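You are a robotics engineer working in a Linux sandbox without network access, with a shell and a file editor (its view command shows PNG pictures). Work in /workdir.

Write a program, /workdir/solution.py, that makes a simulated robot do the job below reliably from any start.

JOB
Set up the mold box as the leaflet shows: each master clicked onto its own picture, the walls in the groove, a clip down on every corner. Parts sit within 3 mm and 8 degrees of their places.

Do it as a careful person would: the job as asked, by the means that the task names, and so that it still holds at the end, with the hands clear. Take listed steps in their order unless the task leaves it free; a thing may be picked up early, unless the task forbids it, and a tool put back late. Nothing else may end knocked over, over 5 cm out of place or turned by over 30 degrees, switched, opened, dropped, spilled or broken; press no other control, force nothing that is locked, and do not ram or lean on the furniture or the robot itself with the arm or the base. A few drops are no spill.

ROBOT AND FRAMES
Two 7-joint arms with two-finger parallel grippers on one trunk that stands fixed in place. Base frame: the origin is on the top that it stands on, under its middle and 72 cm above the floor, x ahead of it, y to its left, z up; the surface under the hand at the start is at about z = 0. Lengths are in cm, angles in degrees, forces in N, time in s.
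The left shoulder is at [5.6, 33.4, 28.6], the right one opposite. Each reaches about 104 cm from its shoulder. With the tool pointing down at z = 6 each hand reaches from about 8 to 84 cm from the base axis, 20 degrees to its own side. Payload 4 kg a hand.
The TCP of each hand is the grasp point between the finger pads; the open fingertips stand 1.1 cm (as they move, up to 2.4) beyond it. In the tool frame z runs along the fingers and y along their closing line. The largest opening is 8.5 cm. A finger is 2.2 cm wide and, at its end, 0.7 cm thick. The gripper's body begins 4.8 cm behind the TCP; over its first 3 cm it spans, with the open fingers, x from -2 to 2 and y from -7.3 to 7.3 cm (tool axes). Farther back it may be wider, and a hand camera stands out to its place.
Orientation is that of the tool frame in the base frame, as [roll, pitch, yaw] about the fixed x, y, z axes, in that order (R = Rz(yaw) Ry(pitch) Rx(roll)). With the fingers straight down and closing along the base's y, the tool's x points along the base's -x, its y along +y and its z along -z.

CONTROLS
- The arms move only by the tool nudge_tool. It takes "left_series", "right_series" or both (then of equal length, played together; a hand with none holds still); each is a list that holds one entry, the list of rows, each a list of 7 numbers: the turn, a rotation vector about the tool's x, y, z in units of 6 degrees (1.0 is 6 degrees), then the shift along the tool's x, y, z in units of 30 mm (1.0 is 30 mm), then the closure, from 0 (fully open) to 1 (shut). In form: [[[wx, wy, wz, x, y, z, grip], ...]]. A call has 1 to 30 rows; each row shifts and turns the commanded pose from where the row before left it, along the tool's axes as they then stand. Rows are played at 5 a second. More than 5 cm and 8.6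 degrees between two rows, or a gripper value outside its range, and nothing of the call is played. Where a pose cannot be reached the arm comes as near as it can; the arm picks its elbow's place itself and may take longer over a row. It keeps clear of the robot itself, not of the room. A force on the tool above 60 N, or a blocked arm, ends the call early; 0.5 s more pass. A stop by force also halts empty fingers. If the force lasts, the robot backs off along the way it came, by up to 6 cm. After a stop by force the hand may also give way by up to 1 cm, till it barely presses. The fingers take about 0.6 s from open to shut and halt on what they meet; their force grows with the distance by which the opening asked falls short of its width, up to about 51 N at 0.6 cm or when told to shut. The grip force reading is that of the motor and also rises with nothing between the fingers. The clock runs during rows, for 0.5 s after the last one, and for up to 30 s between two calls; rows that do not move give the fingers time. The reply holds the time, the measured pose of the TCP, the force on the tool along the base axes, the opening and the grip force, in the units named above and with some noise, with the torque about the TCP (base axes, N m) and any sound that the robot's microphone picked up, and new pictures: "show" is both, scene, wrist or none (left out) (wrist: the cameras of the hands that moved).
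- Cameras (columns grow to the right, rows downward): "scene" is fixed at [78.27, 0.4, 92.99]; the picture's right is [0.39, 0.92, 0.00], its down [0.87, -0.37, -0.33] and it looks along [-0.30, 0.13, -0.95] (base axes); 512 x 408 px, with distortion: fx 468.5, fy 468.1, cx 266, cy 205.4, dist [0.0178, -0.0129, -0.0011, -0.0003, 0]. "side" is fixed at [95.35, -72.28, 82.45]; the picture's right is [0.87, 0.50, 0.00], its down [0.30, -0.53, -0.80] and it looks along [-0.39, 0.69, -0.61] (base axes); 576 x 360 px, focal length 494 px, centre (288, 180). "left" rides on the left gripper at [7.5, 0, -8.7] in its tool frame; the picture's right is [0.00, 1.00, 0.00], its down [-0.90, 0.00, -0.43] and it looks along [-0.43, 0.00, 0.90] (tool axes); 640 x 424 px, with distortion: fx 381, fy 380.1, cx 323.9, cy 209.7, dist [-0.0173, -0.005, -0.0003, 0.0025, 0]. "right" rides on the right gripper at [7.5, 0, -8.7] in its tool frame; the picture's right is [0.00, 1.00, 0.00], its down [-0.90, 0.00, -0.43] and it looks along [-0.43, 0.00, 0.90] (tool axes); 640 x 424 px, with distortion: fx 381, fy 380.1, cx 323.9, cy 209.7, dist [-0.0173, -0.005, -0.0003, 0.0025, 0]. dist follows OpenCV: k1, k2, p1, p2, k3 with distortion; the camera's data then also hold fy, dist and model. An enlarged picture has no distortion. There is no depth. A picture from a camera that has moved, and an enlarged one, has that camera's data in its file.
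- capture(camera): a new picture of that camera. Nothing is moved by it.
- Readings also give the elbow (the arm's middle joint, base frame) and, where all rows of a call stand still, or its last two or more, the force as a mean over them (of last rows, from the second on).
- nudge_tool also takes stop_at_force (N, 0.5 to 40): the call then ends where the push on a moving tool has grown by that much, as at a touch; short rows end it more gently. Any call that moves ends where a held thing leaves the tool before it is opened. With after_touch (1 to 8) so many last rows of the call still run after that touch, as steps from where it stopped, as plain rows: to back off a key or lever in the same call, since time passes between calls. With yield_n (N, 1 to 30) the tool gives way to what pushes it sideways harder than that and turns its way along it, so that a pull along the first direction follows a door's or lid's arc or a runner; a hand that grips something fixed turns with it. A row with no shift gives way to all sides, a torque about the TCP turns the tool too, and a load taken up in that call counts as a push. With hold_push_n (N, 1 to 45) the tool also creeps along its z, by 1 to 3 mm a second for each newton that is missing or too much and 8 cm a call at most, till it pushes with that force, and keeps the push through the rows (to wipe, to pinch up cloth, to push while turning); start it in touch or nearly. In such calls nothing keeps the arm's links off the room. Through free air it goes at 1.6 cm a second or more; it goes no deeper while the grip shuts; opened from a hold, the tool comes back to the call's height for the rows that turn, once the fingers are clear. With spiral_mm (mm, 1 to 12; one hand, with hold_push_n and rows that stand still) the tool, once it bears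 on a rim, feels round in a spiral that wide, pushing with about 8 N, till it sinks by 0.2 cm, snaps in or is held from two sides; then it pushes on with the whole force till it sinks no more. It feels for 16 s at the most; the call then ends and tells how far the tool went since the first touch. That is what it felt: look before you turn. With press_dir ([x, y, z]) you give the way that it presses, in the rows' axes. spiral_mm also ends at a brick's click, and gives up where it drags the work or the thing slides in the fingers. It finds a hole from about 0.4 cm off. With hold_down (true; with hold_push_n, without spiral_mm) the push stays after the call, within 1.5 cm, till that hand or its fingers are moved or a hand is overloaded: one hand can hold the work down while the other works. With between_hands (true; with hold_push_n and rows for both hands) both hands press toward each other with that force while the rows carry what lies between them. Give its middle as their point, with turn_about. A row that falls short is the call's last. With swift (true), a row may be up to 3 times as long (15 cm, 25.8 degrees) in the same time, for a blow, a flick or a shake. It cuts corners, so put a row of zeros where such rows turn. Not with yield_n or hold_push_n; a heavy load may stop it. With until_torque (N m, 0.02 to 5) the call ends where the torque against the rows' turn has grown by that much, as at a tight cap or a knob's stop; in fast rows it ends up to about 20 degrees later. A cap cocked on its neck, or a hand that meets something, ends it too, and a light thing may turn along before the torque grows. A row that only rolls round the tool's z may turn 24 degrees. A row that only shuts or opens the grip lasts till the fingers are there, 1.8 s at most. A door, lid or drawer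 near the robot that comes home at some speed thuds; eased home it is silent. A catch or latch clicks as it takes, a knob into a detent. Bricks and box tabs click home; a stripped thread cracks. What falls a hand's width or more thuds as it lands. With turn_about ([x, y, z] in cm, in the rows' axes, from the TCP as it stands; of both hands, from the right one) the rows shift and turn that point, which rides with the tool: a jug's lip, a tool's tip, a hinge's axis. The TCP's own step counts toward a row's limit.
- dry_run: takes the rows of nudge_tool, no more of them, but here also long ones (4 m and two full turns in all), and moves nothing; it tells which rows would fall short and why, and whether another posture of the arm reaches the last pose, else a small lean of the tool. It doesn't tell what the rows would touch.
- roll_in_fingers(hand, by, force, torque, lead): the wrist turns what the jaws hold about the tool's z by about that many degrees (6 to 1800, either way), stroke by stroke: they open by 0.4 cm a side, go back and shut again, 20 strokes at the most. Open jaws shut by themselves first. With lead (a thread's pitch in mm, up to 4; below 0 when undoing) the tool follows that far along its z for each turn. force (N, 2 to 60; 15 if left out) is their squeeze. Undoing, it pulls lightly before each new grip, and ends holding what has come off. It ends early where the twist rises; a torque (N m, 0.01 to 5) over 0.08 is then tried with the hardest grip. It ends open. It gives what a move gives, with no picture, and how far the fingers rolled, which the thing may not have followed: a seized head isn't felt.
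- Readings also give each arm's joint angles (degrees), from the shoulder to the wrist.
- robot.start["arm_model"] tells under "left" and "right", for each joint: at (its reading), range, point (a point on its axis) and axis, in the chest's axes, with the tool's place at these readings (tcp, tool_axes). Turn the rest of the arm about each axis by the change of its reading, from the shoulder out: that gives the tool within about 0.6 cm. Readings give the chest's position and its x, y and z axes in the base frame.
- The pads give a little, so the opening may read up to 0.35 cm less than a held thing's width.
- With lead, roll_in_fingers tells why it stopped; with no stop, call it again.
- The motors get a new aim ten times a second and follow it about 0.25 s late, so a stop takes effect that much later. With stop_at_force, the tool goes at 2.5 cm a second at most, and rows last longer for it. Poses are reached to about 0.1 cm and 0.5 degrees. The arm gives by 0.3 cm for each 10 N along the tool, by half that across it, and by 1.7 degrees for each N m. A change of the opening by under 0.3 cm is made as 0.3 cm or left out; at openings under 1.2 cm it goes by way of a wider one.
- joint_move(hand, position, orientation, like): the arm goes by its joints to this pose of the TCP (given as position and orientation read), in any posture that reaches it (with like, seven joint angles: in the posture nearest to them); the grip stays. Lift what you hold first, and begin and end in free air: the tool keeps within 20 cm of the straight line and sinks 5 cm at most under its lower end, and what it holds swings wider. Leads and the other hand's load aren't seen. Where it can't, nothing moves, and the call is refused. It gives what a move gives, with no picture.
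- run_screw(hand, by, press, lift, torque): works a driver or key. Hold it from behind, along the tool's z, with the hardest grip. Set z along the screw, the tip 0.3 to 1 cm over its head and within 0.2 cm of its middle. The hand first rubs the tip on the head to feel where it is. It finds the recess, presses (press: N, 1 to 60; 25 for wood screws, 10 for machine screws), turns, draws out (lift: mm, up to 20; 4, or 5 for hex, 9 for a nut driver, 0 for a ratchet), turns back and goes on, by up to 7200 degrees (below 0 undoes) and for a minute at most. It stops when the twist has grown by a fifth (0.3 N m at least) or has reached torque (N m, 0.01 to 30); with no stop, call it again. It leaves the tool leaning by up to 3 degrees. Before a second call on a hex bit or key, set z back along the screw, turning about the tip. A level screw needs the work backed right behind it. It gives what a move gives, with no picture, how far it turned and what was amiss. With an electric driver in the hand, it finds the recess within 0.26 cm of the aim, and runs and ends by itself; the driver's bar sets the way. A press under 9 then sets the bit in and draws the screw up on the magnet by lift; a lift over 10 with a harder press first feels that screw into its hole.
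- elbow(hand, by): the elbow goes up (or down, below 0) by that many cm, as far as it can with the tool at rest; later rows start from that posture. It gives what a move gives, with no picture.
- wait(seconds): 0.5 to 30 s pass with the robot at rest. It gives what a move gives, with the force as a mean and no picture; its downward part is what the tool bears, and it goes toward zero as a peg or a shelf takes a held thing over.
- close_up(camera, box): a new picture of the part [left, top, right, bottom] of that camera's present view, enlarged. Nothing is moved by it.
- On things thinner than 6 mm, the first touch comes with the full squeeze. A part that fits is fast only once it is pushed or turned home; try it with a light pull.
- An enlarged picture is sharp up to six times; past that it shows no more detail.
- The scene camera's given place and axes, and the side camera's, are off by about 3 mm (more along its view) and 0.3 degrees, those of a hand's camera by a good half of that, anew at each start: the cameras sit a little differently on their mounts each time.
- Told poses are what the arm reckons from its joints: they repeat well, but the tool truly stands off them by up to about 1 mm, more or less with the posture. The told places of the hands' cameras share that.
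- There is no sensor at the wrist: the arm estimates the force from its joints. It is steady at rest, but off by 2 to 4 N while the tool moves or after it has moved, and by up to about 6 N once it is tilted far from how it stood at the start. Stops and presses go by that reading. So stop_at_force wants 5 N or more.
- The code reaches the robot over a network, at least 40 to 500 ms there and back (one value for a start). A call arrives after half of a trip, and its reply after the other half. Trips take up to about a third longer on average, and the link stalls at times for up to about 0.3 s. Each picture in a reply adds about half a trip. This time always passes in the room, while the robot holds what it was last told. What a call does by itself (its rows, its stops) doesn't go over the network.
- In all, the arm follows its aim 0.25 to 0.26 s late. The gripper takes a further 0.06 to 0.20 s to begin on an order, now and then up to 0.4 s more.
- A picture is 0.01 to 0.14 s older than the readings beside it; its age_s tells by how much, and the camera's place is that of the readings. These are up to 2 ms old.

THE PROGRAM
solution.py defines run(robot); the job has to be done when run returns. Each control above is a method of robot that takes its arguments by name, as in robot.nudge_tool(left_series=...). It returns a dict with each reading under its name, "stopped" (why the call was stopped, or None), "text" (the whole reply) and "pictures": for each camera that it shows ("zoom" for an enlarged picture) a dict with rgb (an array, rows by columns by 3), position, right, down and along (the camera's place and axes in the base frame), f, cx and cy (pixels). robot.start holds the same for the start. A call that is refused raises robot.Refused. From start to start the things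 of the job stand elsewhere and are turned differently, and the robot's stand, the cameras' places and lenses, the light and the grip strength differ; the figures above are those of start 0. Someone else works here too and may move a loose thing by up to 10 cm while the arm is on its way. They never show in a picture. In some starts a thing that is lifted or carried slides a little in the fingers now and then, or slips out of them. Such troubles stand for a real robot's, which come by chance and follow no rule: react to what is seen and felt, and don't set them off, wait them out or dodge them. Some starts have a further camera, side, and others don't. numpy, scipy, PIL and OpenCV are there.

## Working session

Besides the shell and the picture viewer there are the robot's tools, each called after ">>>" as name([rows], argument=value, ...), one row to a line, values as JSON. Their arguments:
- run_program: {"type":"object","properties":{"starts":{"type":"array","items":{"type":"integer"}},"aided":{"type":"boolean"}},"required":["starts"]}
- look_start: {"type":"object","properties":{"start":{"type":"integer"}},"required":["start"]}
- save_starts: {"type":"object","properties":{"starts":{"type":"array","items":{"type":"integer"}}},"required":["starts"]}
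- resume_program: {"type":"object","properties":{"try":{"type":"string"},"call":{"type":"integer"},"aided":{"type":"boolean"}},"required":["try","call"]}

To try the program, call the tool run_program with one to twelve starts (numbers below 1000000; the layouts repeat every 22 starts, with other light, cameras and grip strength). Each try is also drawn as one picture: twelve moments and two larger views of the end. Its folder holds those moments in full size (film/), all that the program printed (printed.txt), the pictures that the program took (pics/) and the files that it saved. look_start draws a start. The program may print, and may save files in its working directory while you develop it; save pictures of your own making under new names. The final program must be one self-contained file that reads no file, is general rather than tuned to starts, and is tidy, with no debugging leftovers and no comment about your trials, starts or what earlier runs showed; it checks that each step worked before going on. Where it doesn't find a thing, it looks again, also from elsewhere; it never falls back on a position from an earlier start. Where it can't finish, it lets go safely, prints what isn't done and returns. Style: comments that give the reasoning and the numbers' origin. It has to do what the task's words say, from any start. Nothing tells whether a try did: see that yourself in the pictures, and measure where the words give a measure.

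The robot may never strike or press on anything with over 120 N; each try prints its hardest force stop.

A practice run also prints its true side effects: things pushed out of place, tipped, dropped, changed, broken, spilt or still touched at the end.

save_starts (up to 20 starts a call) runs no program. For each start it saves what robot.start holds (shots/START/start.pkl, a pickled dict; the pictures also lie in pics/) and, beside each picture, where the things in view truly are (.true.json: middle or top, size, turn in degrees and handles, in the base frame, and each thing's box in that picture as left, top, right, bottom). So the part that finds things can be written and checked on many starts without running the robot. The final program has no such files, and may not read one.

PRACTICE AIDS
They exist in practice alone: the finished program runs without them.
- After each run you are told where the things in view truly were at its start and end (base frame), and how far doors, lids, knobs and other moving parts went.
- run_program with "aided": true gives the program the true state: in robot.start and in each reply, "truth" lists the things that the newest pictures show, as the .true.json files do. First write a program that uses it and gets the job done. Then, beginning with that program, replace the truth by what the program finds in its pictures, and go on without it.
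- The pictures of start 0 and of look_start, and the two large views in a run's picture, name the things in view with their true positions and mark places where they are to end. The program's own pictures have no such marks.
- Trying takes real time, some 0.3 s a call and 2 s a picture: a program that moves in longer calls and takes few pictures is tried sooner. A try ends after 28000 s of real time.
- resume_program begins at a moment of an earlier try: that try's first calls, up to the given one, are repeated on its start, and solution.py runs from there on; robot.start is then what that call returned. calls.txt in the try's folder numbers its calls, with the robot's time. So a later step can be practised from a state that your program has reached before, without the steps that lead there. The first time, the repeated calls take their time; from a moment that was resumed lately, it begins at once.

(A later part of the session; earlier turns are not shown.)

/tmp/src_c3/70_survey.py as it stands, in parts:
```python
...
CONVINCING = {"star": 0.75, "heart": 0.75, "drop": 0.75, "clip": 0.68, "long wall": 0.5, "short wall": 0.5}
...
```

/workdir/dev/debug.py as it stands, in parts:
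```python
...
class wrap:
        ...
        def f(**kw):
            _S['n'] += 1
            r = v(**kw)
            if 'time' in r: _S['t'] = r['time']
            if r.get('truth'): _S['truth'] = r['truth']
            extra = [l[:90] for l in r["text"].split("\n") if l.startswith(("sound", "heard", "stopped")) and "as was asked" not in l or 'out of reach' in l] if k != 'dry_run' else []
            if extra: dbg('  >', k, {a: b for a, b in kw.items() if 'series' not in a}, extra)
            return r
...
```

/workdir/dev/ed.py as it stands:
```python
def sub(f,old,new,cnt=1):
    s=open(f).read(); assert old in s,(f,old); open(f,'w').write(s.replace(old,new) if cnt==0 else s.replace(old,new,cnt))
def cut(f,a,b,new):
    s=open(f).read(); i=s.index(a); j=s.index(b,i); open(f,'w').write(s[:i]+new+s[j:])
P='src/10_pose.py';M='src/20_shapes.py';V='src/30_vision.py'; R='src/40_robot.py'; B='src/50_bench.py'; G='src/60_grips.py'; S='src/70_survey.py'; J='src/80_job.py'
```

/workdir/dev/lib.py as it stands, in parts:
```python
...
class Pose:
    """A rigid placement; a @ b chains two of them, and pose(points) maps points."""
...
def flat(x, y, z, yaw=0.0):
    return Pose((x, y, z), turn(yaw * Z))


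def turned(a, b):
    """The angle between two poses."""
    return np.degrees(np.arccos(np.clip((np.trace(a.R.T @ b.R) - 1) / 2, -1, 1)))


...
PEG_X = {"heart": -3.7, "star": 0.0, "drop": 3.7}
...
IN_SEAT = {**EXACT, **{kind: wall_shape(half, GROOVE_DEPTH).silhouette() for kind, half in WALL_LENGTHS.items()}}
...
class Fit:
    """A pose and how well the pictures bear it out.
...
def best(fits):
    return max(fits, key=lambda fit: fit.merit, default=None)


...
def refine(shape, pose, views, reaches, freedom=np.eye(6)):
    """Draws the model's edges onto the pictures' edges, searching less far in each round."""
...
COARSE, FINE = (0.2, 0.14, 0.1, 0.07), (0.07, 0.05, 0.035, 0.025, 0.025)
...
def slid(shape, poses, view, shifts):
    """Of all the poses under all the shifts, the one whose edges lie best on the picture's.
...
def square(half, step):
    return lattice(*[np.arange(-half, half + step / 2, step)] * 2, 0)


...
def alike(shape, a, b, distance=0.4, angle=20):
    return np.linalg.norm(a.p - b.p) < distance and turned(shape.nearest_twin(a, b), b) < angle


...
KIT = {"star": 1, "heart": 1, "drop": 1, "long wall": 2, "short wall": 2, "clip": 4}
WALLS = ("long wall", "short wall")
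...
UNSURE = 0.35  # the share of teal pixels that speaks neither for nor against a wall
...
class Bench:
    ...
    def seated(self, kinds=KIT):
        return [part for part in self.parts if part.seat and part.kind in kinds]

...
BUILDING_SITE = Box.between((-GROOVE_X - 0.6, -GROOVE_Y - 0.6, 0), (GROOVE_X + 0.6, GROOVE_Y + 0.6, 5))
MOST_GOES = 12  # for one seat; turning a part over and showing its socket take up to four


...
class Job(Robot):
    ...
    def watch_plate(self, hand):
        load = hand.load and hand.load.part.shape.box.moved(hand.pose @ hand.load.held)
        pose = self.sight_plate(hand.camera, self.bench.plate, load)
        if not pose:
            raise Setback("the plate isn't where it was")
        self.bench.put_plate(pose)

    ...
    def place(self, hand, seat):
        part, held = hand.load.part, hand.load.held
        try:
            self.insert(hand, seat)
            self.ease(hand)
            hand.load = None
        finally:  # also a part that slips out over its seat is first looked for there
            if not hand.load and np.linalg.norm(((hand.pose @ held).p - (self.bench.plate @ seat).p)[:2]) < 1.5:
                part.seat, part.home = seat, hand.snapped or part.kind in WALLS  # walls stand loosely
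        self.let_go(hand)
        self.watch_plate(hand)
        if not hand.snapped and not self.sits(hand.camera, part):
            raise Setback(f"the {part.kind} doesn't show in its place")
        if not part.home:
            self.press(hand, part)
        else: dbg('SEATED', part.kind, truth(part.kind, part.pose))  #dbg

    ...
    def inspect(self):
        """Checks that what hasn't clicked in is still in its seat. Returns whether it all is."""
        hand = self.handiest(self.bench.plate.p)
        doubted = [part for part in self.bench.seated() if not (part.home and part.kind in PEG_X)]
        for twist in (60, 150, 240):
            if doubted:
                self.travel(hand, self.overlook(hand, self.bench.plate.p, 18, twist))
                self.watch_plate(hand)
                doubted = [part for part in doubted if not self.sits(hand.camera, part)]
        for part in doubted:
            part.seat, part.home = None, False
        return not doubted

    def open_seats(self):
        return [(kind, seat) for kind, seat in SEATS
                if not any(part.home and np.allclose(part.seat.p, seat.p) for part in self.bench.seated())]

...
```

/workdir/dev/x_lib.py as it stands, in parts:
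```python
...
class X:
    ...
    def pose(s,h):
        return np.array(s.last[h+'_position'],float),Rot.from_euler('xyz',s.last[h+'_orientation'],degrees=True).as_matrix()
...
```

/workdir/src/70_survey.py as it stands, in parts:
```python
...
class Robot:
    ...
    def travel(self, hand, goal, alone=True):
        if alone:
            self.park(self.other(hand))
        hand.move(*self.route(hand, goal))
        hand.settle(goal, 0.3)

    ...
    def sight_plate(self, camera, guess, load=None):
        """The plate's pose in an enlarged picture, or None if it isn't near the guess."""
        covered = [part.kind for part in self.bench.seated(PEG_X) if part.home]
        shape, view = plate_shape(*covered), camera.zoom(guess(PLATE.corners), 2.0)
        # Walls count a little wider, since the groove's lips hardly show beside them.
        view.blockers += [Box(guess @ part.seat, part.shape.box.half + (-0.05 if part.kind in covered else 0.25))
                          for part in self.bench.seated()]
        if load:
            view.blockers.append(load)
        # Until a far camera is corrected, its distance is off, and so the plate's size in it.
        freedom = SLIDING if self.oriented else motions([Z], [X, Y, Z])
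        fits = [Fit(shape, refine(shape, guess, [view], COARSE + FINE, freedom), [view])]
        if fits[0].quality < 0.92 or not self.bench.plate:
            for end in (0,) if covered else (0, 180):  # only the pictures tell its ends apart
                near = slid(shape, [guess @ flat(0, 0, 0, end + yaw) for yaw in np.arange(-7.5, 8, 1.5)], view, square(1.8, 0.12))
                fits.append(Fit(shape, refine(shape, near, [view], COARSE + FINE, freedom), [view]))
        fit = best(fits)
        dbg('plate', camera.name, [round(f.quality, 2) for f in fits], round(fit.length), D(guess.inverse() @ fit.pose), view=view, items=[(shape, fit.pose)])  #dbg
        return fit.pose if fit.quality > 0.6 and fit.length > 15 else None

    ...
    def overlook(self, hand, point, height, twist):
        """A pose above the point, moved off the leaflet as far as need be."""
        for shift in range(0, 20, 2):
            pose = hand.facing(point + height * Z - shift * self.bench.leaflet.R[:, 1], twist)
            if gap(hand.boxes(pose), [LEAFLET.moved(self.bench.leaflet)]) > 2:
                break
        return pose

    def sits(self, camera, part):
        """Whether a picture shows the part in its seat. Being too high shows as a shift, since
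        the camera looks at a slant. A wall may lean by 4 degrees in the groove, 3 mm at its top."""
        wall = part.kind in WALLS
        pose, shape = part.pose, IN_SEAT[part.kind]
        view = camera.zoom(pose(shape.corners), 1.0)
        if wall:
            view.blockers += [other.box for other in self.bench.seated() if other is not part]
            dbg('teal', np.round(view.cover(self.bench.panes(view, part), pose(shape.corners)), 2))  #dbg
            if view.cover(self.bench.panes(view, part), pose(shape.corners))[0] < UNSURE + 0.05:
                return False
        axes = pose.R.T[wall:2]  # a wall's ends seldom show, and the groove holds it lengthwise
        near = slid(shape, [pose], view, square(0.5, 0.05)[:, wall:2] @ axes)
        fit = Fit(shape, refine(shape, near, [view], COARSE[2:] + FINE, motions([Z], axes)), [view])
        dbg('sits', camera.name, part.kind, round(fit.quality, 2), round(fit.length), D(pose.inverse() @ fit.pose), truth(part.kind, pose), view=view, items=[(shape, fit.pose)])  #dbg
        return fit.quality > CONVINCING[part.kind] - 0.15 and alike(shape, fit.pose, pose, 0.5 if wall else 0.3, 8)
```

```bash
cd /workdir && awk -F'[# ]' '$2>=36 && $2<=260' runs/030_start1033/log.txt | grep -v " teal \|sits.*wall\|load0\|stop_at_force\| plate \| spot \|sight scene clip\|sight scene.*wall" | sed 's/stops so far: 1, the hardest at 60 N//' | cut -c1-200 | head -70
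```

```text
#37 65s plan star right 0.62 grip <-0.09 -0.12 2.13|55.6 171.2 0.0> 2.86 twists 119 62 leans 0 0 
#40 110s sight right star ((0.94), 1, <37.90 12.43 1.55|-0.0 -0.0 -27.9>, <-0.01 0.04 -0.00|-0.0 -0.0 0.0>) TRUE [37.7, 12.6, 1.6] y44.0 t0 [o015]
#42 112s near 0.97 <37.89 12.43 1.55|-0.0 -0.0 -27.9> <-0.00 -0.01 -0.00|0.0 -0.0 0.0> [o016]
#44 115s gripped 2.84 2.86 42.0 [ 1.1 -2.7  0.5] 
#45 115s load 0.96 <0.02 0.00 -0.00|-0.0 0.0 -0.2> 2.84 TRUE [37.8, 12.6, 1.6] y44.0 t0 <37.94 12.47 1.56|0.2 -0.3 -27.9> [o017]
#49 119s meet 4.0 [52.  6. 16.] 68 62 leans 90 90 
#52 127s load 0.96 <0.01 0.00 -0.00|-0.0 0.0 0.0> 2.84 TRUE [52.2, 8.0, 16.1] y0.0 t90 <52.23 7.98 15.97|61.2 80.3 -80.2> [o018]
#55 135s offer 0.9 <0.04 -0.08 -0.10|-0.3 -0.3 -0.3> [o019]
#55 135s socket [0.36 0.94 0.43 0.28 0.29] [o020]
#58 147s   > nudge_tool {} [stopped in row 18 (right hand): the held thing left the tool; the commanded pose is now th] 
#58 147s SETBACK the star slipped out of the fingers [(8.53, ), (0.0, stopped in row 18 (right hand): the held thing left the tool; the comm)] 
#65 159s sits left star 0.4 16 <-0.13 0.25 0.00|0.0 0.0 -0.3> TRUE [50.4, 12.1, 3.6] y92.0 t90 [o023]
#68 164s sits left star 0.38 16 <-0.24 -0.12 0.00|0.0 0.0 -0.0> TRUE [50.4, 12.1, 3.6] y92.0 t90 [o025]
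#71 168s sits left star 0.42 17 <0.23 -0.21 0.00|0.0 0.0 -0.4> TRUE [50.4, 12.1, 3.6] y92.0 t90 [o027]
#77 174s sight scene star ((0.54), 1, <50.45 9.99 2.95|127.4 -127.1 0.0>, <0.00 -0.51 0.00|0.2 180.0 0.0>) TRUE [50.4, 12.1, 3.6] y92.0 t90 [o032]
#80 174s sight scene heart ((0.96), 1, <36.33 -11.57 1.55|-0.0 0.0 -161.5>, <0.01 0.00 0.00|-0.0 -0.0 -0.0>) TRUE [36.2, -11.4, 1.6] y-162.0 t0 [o035]
#82 174s sight scene drop ((0.82), 1, <61.40 -17.63 1.55|-0.0 -0.0 177.7>, <0.01 0.00 0.00|-0.0 0.0 0.0>) TRUE [61.3, -17.7, 1.6] y178.0 t0 [o037]
#95 174s plan star left 3.61 grip <0.53 2.12 0.79|73.6 -101.3 42.5> 2.86 twists 106 54 leans 35 40 
#98 198s sight left star ((0.96), 1, <50.37 12.27 3.68|70.6 -67.2 -67.2>, <-0.17 0.00 0.10|0.0 0.4 0.0>) TRUE [50.4, 12.1, 3.6] y92.0 t90 [o049]
#100 200s near 0.93 <50.41 12.28 3.63|70.5 -67.3 -67.3> <-0.01 -0.04 -0.05|-0.0 -0.1 0.0> [o050]
#107 210s gripped 3.02 2.86 42.1 [ 1.7 -0.4  1. ] 
#108 210s load 0.45 <-0.30 0.07 0.78|1.6 35.5 2.7> 3.02 TRUE [50.1, 12.0, 3.8] y82.0 t98 <51.13 12.41 3.12|47.4 -36.7 -74.6> [o051]
#108 210s SETBACK the star has turned in the fingers [(3.02, ), (0.0, )] 
#111 220s load 0.42 <-0.37 0.42 0.39|-5.1 27.1 -5.1> 2.99 TRUE [58.2, -5.0, 5.5] y-131.0 t30 <57.71 -5.12 4.58|-7.2 7.4 29.4> [o052]
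#125 241s sight scene heart ((0.96), 1, <36.33 -11.57 1.55|-0.0 0.0 -161.5>, <-0.00 -0.00 -0.00|0.0 0.0 0.0>) TRUE [36.2, -11.4, 1.6] y-162.0 t0 [o060]
#127 241s sight scene drop ((0.82), 1, <61.40 -17.63 1.55|-0.0 -0.0 177.7>, <-0.00 -0.00 -0.00|0.0 -0.0 -0.0>) TRUE [61.3, -17.7, 1.6] y178.0 t0 [o062]
#129 241s sight scene star ((0.94), 1, <39.07 9.00 2.28|86.7 28.2 28.2>, <0.04 -0.27 0.88|29.8 -3.4 -17.2>) TRUE [39.0, 9.2, 2.2] y-144.0 t90 [o064]
#130 241s plan star right 3.91 grip <0.53 2.12 0.79|106.9 77.7 -61.7> 2.86 twists 77 151 leans 35 40 
#133 258s sight right star ((0.96), 1, <39.05 9.04 2.28|86.7 28.3 28.3>, <0.01 -0.00 -0.05|-0.0 0.1 0.0>) TRUE [39.0, 9.2, 2.2] y-144.0 t90 [o065]
#135 260s near 0.95 <39.04 9.04 2.27|86.7 28.3 28.3> <-0.01 -0.01 -0.01|0.0 0.0 0.0> [o066]
#137 264s gripped 2.84 2.86 41.5 [-0.2  0.9  0.6] 
#138 264s load 0.94 <0.01 0.01 0.00|-0.0 0.0 0.0> 2.84 TRUE [39.0, 9.2, 2.2] y-144.0 t90 <39.04 9.05 2.27|86.7 28.3 28.3> [o067]
#141 270s load 0.93 <-0.00 -0.00 -0.00|-0.0 0.0 -0.1> 2.84 TRUE [38.2, 1.0, 5.0] y-112.0 t20 <38.16 0.92 5.03|20.1 -0.5 33.7> [o068]
#143 275s SETBACK the star slipped in the fingers [(4.03, ), (1.84,  / stopped in row 11 (right hand): the force on the tool passed its limit)] 
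#146 279s load 0.84 <0.06 -0.20 0.13|-10.4 -12.4 -8.7> 1.84 TRUE [38.2, 0.7, 4.6] y-91.0 t15 <37.96 0.80 4.88|7.6 -0.2 47.5> [o069]
#148 284s SETBACK the star slipped out of the fingers [(4.03, ), (0.0,  / stopped in row 8 (right hand): the held thing left the tool; the comma)] 
#158 290s sight scene heart ((0.96), 1, <36.33 -11.57 1.55|-0.0 0.0 -161.5>, <0.00 0.00 -0.00|0.0 0.0 -0.0>) TRUE [36.2, -11.4, 1.6] y-162.0 t0 [o077]
#160 290s sight scene drop ((0.82), 1, <61.40 -17.63 1.55|0.0 0.0 177.7>, <-0.00 0.00 0.00|0.0 -0.0 0.0>) TRUE [61.3, -17.7, 1.6] y178.0 t0 [o079]
#162 290s sight scene star None TRUE [38.2, 4.2, 1.6] y-85.0 t0 [o081]
#165 290s plan star left 0.31 grip <0.09 -0.12 2.13|55.6 -171.2 -0.0> 2.86 twists 65 157 leans 0 0 
#168 307s sight left star ((0.96), 1, <37.97 4.20 1.55|0.0 -0.0 -13.0>, <-0.18 0.08 0.00|0.0 -0.0 0.2>) TRUE [38.2, 4.2, 1.6] y-85.0 t0 [o083]
#170 309s near 0.96 <37.98 4.20 1.53|0.0 -0.0 -13.0> <0.01 0.00 -0.02|0.0 0.0 0.0> [o084]
#172 313s gripped 2.84 2.86 41.6 [-2.3  0.9  0.1] 
#173 313s load 0.96 <-0.02 -0.01 0.00|-0.0 0.0 -0.3> 2.84 TRUE [38.2, 4.1, 1.6] y-85.0 t0 <38.03 4.15 1.55|-0.0 0.1 -12.5> [o085]
#177 317s meet 4.0 [52. 10. 16.] 96 120 leans 90 90 
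#181 327s load 0.97 <0.01 0.00 -0.00|0.0 0.0 -0.0> 2.84 TRUE [52.0, 8.1, 15.9] y0.0 t90 <52.09 8.13 15.94|-42.4 101.0 100.6> [o086]
#186 339s offer 0.92 <-0.11 -0.05 -0.06|0.2 -0.6 -0.1> [o087]
#186 339s socket [0.32 0.24 0.24 0.34 0.99] [o088]
#192 354s load 0.97 <-0.00 0.00 0.00|0.0 -0.0 0.0> 2.84 TRUE [49.7, 11.1, 5.5] y94.0 t0 <49.74 11.15 5.53|0.4 0.1 93.8> [o090]
#200 366s lowered star 0.13 [-2.3  2.1  6.1] [-0.14  0.04 -0.05] <0.04 0.03 0.00|-0.2 0.3 -0.1>  
#205 371s sits left star 0.94 17 <-0.04 0.04 0.00|0.0 0.0 0.3> TRUE [49.7, 11.1, 3.1] y94.0 t0 [o092]
#209 378s touch [0.02 0.01 0.15] [-1.   1.5  1.6] 
#212 382s   > nudge_tool {} [heard: snap] 
#212 382s press 3 [-0.02  0.03 -0.02] [ 0.4  2.  23.1] True 
#213 384s SEATED star TRUE [49.6, 11.2, 3.0] y94.0 t0 
#214 384s plan heart left 0.0 grip <-0.00 -0.08 2.13|0.0 180.0 0.0> 2.85 twists 254 124 leans 0 0 
#217 389s sight left heart ((0.98), 1, <36.13 -11.48 1.55|-0.0 0.0 -161.4>, <0.16 -0.15 -0.00|0.0 0.0 0.1>) TRUE [36.2, -11.4, 1.6] y-162.0 t0 [o093]
#219 391s near 0.95 <36.13 -11.48 1.55|-0.0 0.0 -161.4> <-0.00 0.00 0.00|-0.0 0.0 -0.0> [o094]
#221 394s gripped 2.81 2.85 41.5 [-0.2  1.   1.7] 
#222 394s load 0.96 <0.02 0.00 -0.00|0.0 -0.0 0.0> 2.81 TRUE [36.2, -11.4, 1.6] y-161.0 t0 <36.10 -11.46 1.55|0.1 -0.5 -161.2> [o095]
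#224 399s   > nudge_tool {} [stopped in row 9 (left hand): the held thing left the tool; the commanded pose is now the ] 
#224 399s SETBACK the heart slipped out of the fingers [(0.0,  / stopped in row 9 (left hand): the held thing left the tool; the comman), (8.53, stops so far: 1, the hardest at 60 N)] 
#235 408s sight scene heart None TRUE [41.3, -4.3, 1.9] y96.0 t90 [o103]
#237 408s sight scene drop ((0.82), 1, <61.40 -17.63 1.55|0.0 0.0 177.7>, <-0.00 -0.00 -0.00|-0.0 0.0 -0.0>) TRUE [61.3, -17.7, 1.6] y178.0 t0 [o105]
#241 408s plan heart left 5.67 grip <-1.20 1.34 -1.49|71.6 -26.1 124.0> 2.82 twists 309 309 leans 30 30 
#244 456s sight left heart ((0.89), 1, <41.19 -4.15 1.99|27.4 87.9 36.7>, <0.09 0.09 -0.18|-0.6 0.1 0.3>) TRUE [41.3, -4.3, 1.9] y96.0 t90 [o108]
#246 458s near 0.95 <41.20 -4.15 1.90|27.2 88.2 36.3> <0.06 -0.06 0.01|0.2 0.2 -0.3> [o109]
#249 463s gripped 2.66 2.82 42.5 [ 1.7 -0.1  0.1] 
#250 463s load 0.97 <0.02 0.03 0.01|-0.0 0.0 0.0> 2.66 TRUE [41.3, -4.3, 1.9] y96.0 t90 <41.19 -4.14 1.90|27.5 88.2 36.2> [o110]
#254 466s meet 4.0 [52.  9. 18.] 75 120 leans 30 90 
```

```bash
cd /workdir && awk -F'[# ]' '$2>=108 && $2<=150' runs/030_start1033/log.txt | grep -v " teal \|sits.*wall\|load0\| plate \| spot \|sight scene" | cut -c1-330; dev/m 3 500 030_start1033:49,50,51,52,68,69
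```

```text
#108 210s load 0.45 <-0.30 0.07 0.78|1.6 35.5 2.7> 3.02 TRUE [50.1, 12.0, 3.8] y82.0 t98 <51.13 12.41 3.12|47.4 -36.7 -74.6> [o051]
#108 210s SETBACK the star has turned in the fingers [(3.02, ), (0.0, )] 
#111 220s load 0.42 <-0.37 0.42 0.39|-5.1 27.1 -5.1> 2.99 TRUE [58.2, -5.0, 5.5] y-131.0 t30 <57.71 -5.12 4.58|-7.2 7.4 29.4> [o052]
#130 241s plan star right 3.91 grip <0.53 2.12 0.79|106.9 77.7 -61.7> 2.86 twists 77 151 leans 35 40 
#133 258s sight right star ((0.96), 1, <39.05 9.04 2.28|86.7 28.3 28.3>, <0.01 -0.00 -0.05|-0.0 0.1 0.0>) TRUE [39.0, 9.2, 2.2] y-144.0 t90 [o065]
#135 260s near 0.95 <39.04 9.04 2.27|86.7 28.3 28.3> <-0.01 -0.01 -0.01|0.0 0.0 0.0> [o066]
#137 264s gripped 2.84 2.86 41.5 [-0.2  0.9  0.6] 
#138 264s load 0.94 <0.01 0.01 0.00|-0.0 0.0 0.0> 2.84 TRUE [39.0, 9.2, 2.2] y-144.0 t90 <39.04 9.05 2.27|86.7 28.3 28.3> [o067]
#141 270s load 0.93 <-0.00 -0.00 -0.00|-0.0 0.0 -0.1> 2.84 TRUE [38.2, 1.0, 5.0] y-112.0 t20 <38.16 0.92 5.03|20.1 -0.5 33.7> [o068]
#143 275s   > nudge_tool {stop_at_force: 6} [stopped in row 11 (right hand): the force on the tool passed its limit at 60 N (the readin] 
#143 275s SETBACK the star slipped in the fingers [(4.03, ), (1.84, stops so far: 1, the hardest at 60 N / stopped in row 11 (right hand): the force on the tool passed its limit)] 
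#146 279s load 0.84 <0.06 -0.20 0.13|-10.4 -12.4 -8.7> 1.84 TRUE [38.2, 0.7, 4.6] y-91.0 t15 <37.96 0.80 4.88|7.6 -0.2 47.5> [o069]
#148 284s   > nudge_tool {stop_at_force: 6} [stopped in row 8 (right hand): the held thing left the tool; the commanded pose is now the] 
#148 284s SETBACK the star slipped out of the fingers [(4.03, ), (0.0, stops so far: 1, the hardest at 60 N / stopped in row 8 (right hand): the held thing left the tool; the comma)] 
```

View /workdir/view/a.png

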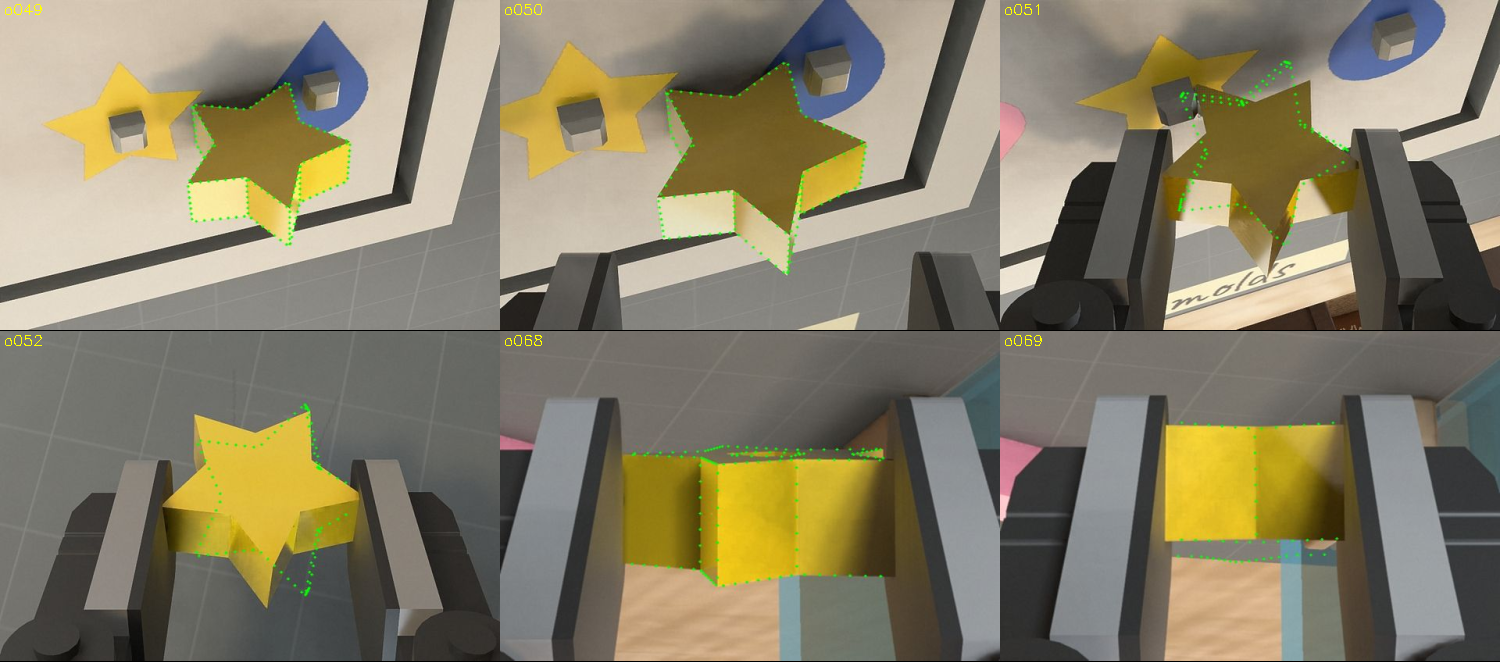

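```bash
cd /workdir && cat > /tmp/e.py <<'EOF'
from ed import *
cut(S,"        fits = [Fit(shape, refine(shape, guess, [view], COARSE + FINE, freedom), [view])]","        fit = best(fits)\n",'''
        def fitted(pose):
            return Fit(shape, refine(shape, pose, [view], COARSE + FINE, freedom), [view])

        fits = [fitted(guess)]
        if fits[0].quality < 0.92 or not self.bench.plate:
            # The rim and the plate's foot show about 3 mm apart, and either may have been caught.
            fits += [fitted(fits[0].pose @ Pose(shift)) for shift in square(0.3, 0.3)]
            for end in (0,) if covered else (0, 180):  # only the pictures tell its ends apart
                poses = [guess @ flat(0, 0, 0, end + yaw) for yaw in np.arange(-7.5, 8, 1.5)]
                fits.append(fitted(slid(shape, poses, view, square(1.8, 0.12))))
''')
sub(S,"[round(f.quality, 2) for f in fits]","[round(f.quality, 2) for f in (fits[0], fit, fits[-1])]")
cut(S,"    def sits(self, camera, part):","        wall = part.kind in WALLS\n        pose, shape = part.pose, IN_SEAT",'''    def offset(self, camera, part):
        """How far from its seat a picture shows the part; infinite if it doesn't show there.
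        Being too high shows as a shift, since the camera looks at a slant."""
''')
sub(S,"< UNSURE + 0.05:\n                return False","< UNSURE + 0.05:\n                return np.inf")
sub(S,"        return fit.quality > CONVINCING[part.kind] - 0.15 and alike(shape, fit.pose, pose, 0.5 if wall else 0.3, 8)\n",
"        found = fit.quality > CONVINCING[part.kind] - 0.15 and turned(fit.pose, pose) < 8\n        return np.linalg.norm(fit.pose.p - pose.p) if found else np.inf\n")
sub(J,"MOST_GOES = 12  # for one seat; turning a part over and showing its socket take up to four\n",
'''MOST_GOES = 20  # for one seat; a part that has fallen among others takes up to five to bring back
# How far off its seat a part may show. A wall can lean by 4 degrees in the groove, 3 mm at its top.
IN_PLACE = {kind: 0.5 if kind in WALLS else 0.3 for kind in KIT}
# A clip that is only set on can rock by 15 degrees; pressing squares it.
NEARLY_IN_PLACE = {**IN_PLACE, "clip": 0.6}
''')
sub(J,"if not hand.snapped and not self.sits(hand.camera, part):","if not hand.snapped and self.offset(hand.camera, part) > NEARLY_IN_PLACE[part.kind]:")
cut(J,"        doubted = [part for part in self.bench.seated() if not (part.home and part.kind in PEG_X)]","    def open_seats",'''        doubted = {part: np.inf for part in self.bench.seated() if not (part.home and part.kind in PEG_X)}
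        for twist in (60, 150, 240):
            if doubted:
                self.travel(hand, self.overlook(hand, self.bench.plate.p, 18, twist))
                self.watch_plate(hand)
                offsets = {part: min(offset, self.offset(hand.camera, part)) for part, offset in doubted.items()}
                doubted = {part: offset for part, offset in offsets.items() if offset > IN_PLACE[part.kind]}
        for part, offset in doubted.items():
            part.home = False
            if offset > NEARLY_IN_PLACE[part.kind]:
                part.seat = None
        return not doubted

''')
EOF
PYTHONPATH=dev:$PYTHONPATH python /tmp/e.py && grep -n "sits(" src/*.py; sed -n '/def sight_plate/,/def find_plate/p' src/70_survey.py; sed -n '/def offset/,$p' src/70_survey.py
```

```text
    def sight_plate(self, camera, guess, load=None):
        """The plate's pose in an enlarged picture, or None if it isn't near the guess."""
        covered = [part.kind for part in self.bench.seated(PEG_X) if part.home]
        shape, view = plate_shape(*covered), camera.zoom(guess(PLATE.corners), 2.0)
        # Walls count a little wider, since the groove's lips hardly show beside them.
        view.blockers += [Box(guess @ part.seat, part.shape.box.half + (-0.05 if part.kind in covered else 0.25))
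                          for part in self.bench.seated()]
        if load:
            view.blockers.append(load)
        # Until a far camera is corrected, its distance is off, and so the plate's size in it.
        freedom = SLIDING if self.oriented else motions([Z], [X, Y, Z])

        def fitted(pose):
            return Fit(shape, refine(shape, pose, [view], COARSE + FINE, freedom), [view])

        fits = [fitted(guess)]
        if fits[0].quality < 0.92 or not self.bench.plate:
            # The rim and the plate's foot show about 3 mm apart, and either may have been caught.
            fits += [fitted(fits[0].pose @ Pose(shift)) for shift in square(0.3, 0.3)]
            for end in (0,) if covered else (0, 180):  # only the pictures tell its ends apart
                poses = [guess @ flat(0, 0, 0, end + yaw) for yaw in np.arange(-7.5, 8, 1.5)]
                fits.append(fitted(slid(shape, poses, view, square(1.8, 0.12))))
        fit = best(fits)
        dbg('plate', camera.name, [round(f.quality, 2) for f in (fits[0], fit, fits[-1])], round(fit.length), D(guess.inverse() @ fit.pose), view=view, items=[(shape, fit.pose)])  #dbg
        return fit.pose if fit.quality > 0.6 and fit.length > 15 else None

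    def find_plate(self):
    def offset(self, camera, part):
        """How far from its seat a picture shows the part; infinite if it doesn't show there.
        Being too high shows as a shift, since the camera looks at a slant."""
        wall = part.kind in WALLS
        pose, shape = part.pose, IN_SEAT[part.kind]
        view = camera.zoom(pose(shape.corners), 1.0)
        if wall:
            view.blockers += [other.box for other in self.bench.seated() if other is not part]
            dbg('teal', np.round(view.cover(self.bench.panes(view, part), pose(shape.corners)), 2))  #dbg
            if view.cover(self.bench.panes(view, part), pose(shape.corners))[0] < UNSURE + 0.05:
                return np.inf
        axes = pose.R.T[wall:2]  # a wall's ends seldom show, and the groove holds it lengthwise
        near = slid(shape, [pose], view, square(0.5, 0.05)[:, wall:2] @ axes)
        fit = Fit(shape, refine(shape, near, [view], COARSE[2:] + FINE, motions([Z], axes)), [view])
        dbg('sits', camera.name, part.kind, round(fit.quality, 2), round(fit.length), D(pose.inverse() @ fit.pose), truth(part.kind, pose), view=view, items=[(shape, fit.pose)])  #dbg
        found = fit.quality > CONVINCING[part.kind] - 0.15 and turned(fit.pose, pose) < 8
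        return np.linalg.norm(fit.pose.p - pose.p) if found else np.inf
```

```bash
cd /workdir && ls && cat dev/final.sh && cat dev/build.sh && wc -l src/* && ls runs | tail -20
```

```text
dev
pics
runs
shots
solution.py
src
start0
view
#!/bin/bash
# the program without its debugging lines -> solution.py
cd /workdir; cat src/*.py > dev/lib.py; grep -v '#dbg$' dev/lib.py > solution.py; python -c "import ast;ast.parse(open('solution.py').read())"
#!/bin/bash
# usage: build.sh [extra files]  -> solution.py
cd /workdir; cat src/*.py "$@" > solution.py; cat src/*.py > dev/lib.py
    16 src/00_head.py
   117 src/10_pose.py
   183 src/20_shapes.py
   302 src/30_vision.py
   228 src/40_robot.py
   255 src/50_bench.py
    85 src/60_grips.py
   241 src/70_survey.py
   632 src/80_job.py
  2059 total
028_start1007
028_start1008
028_start1009
028_start1010
028_start1011
029_start1003
029_start1008
029_start1012
029_start1013
029_start1014
029_start1015
029_start1016
029_start1017
029_start1019
029_start1020
029_start1021
030_start1024
030_start1030
030_start1033
030_start1039
```

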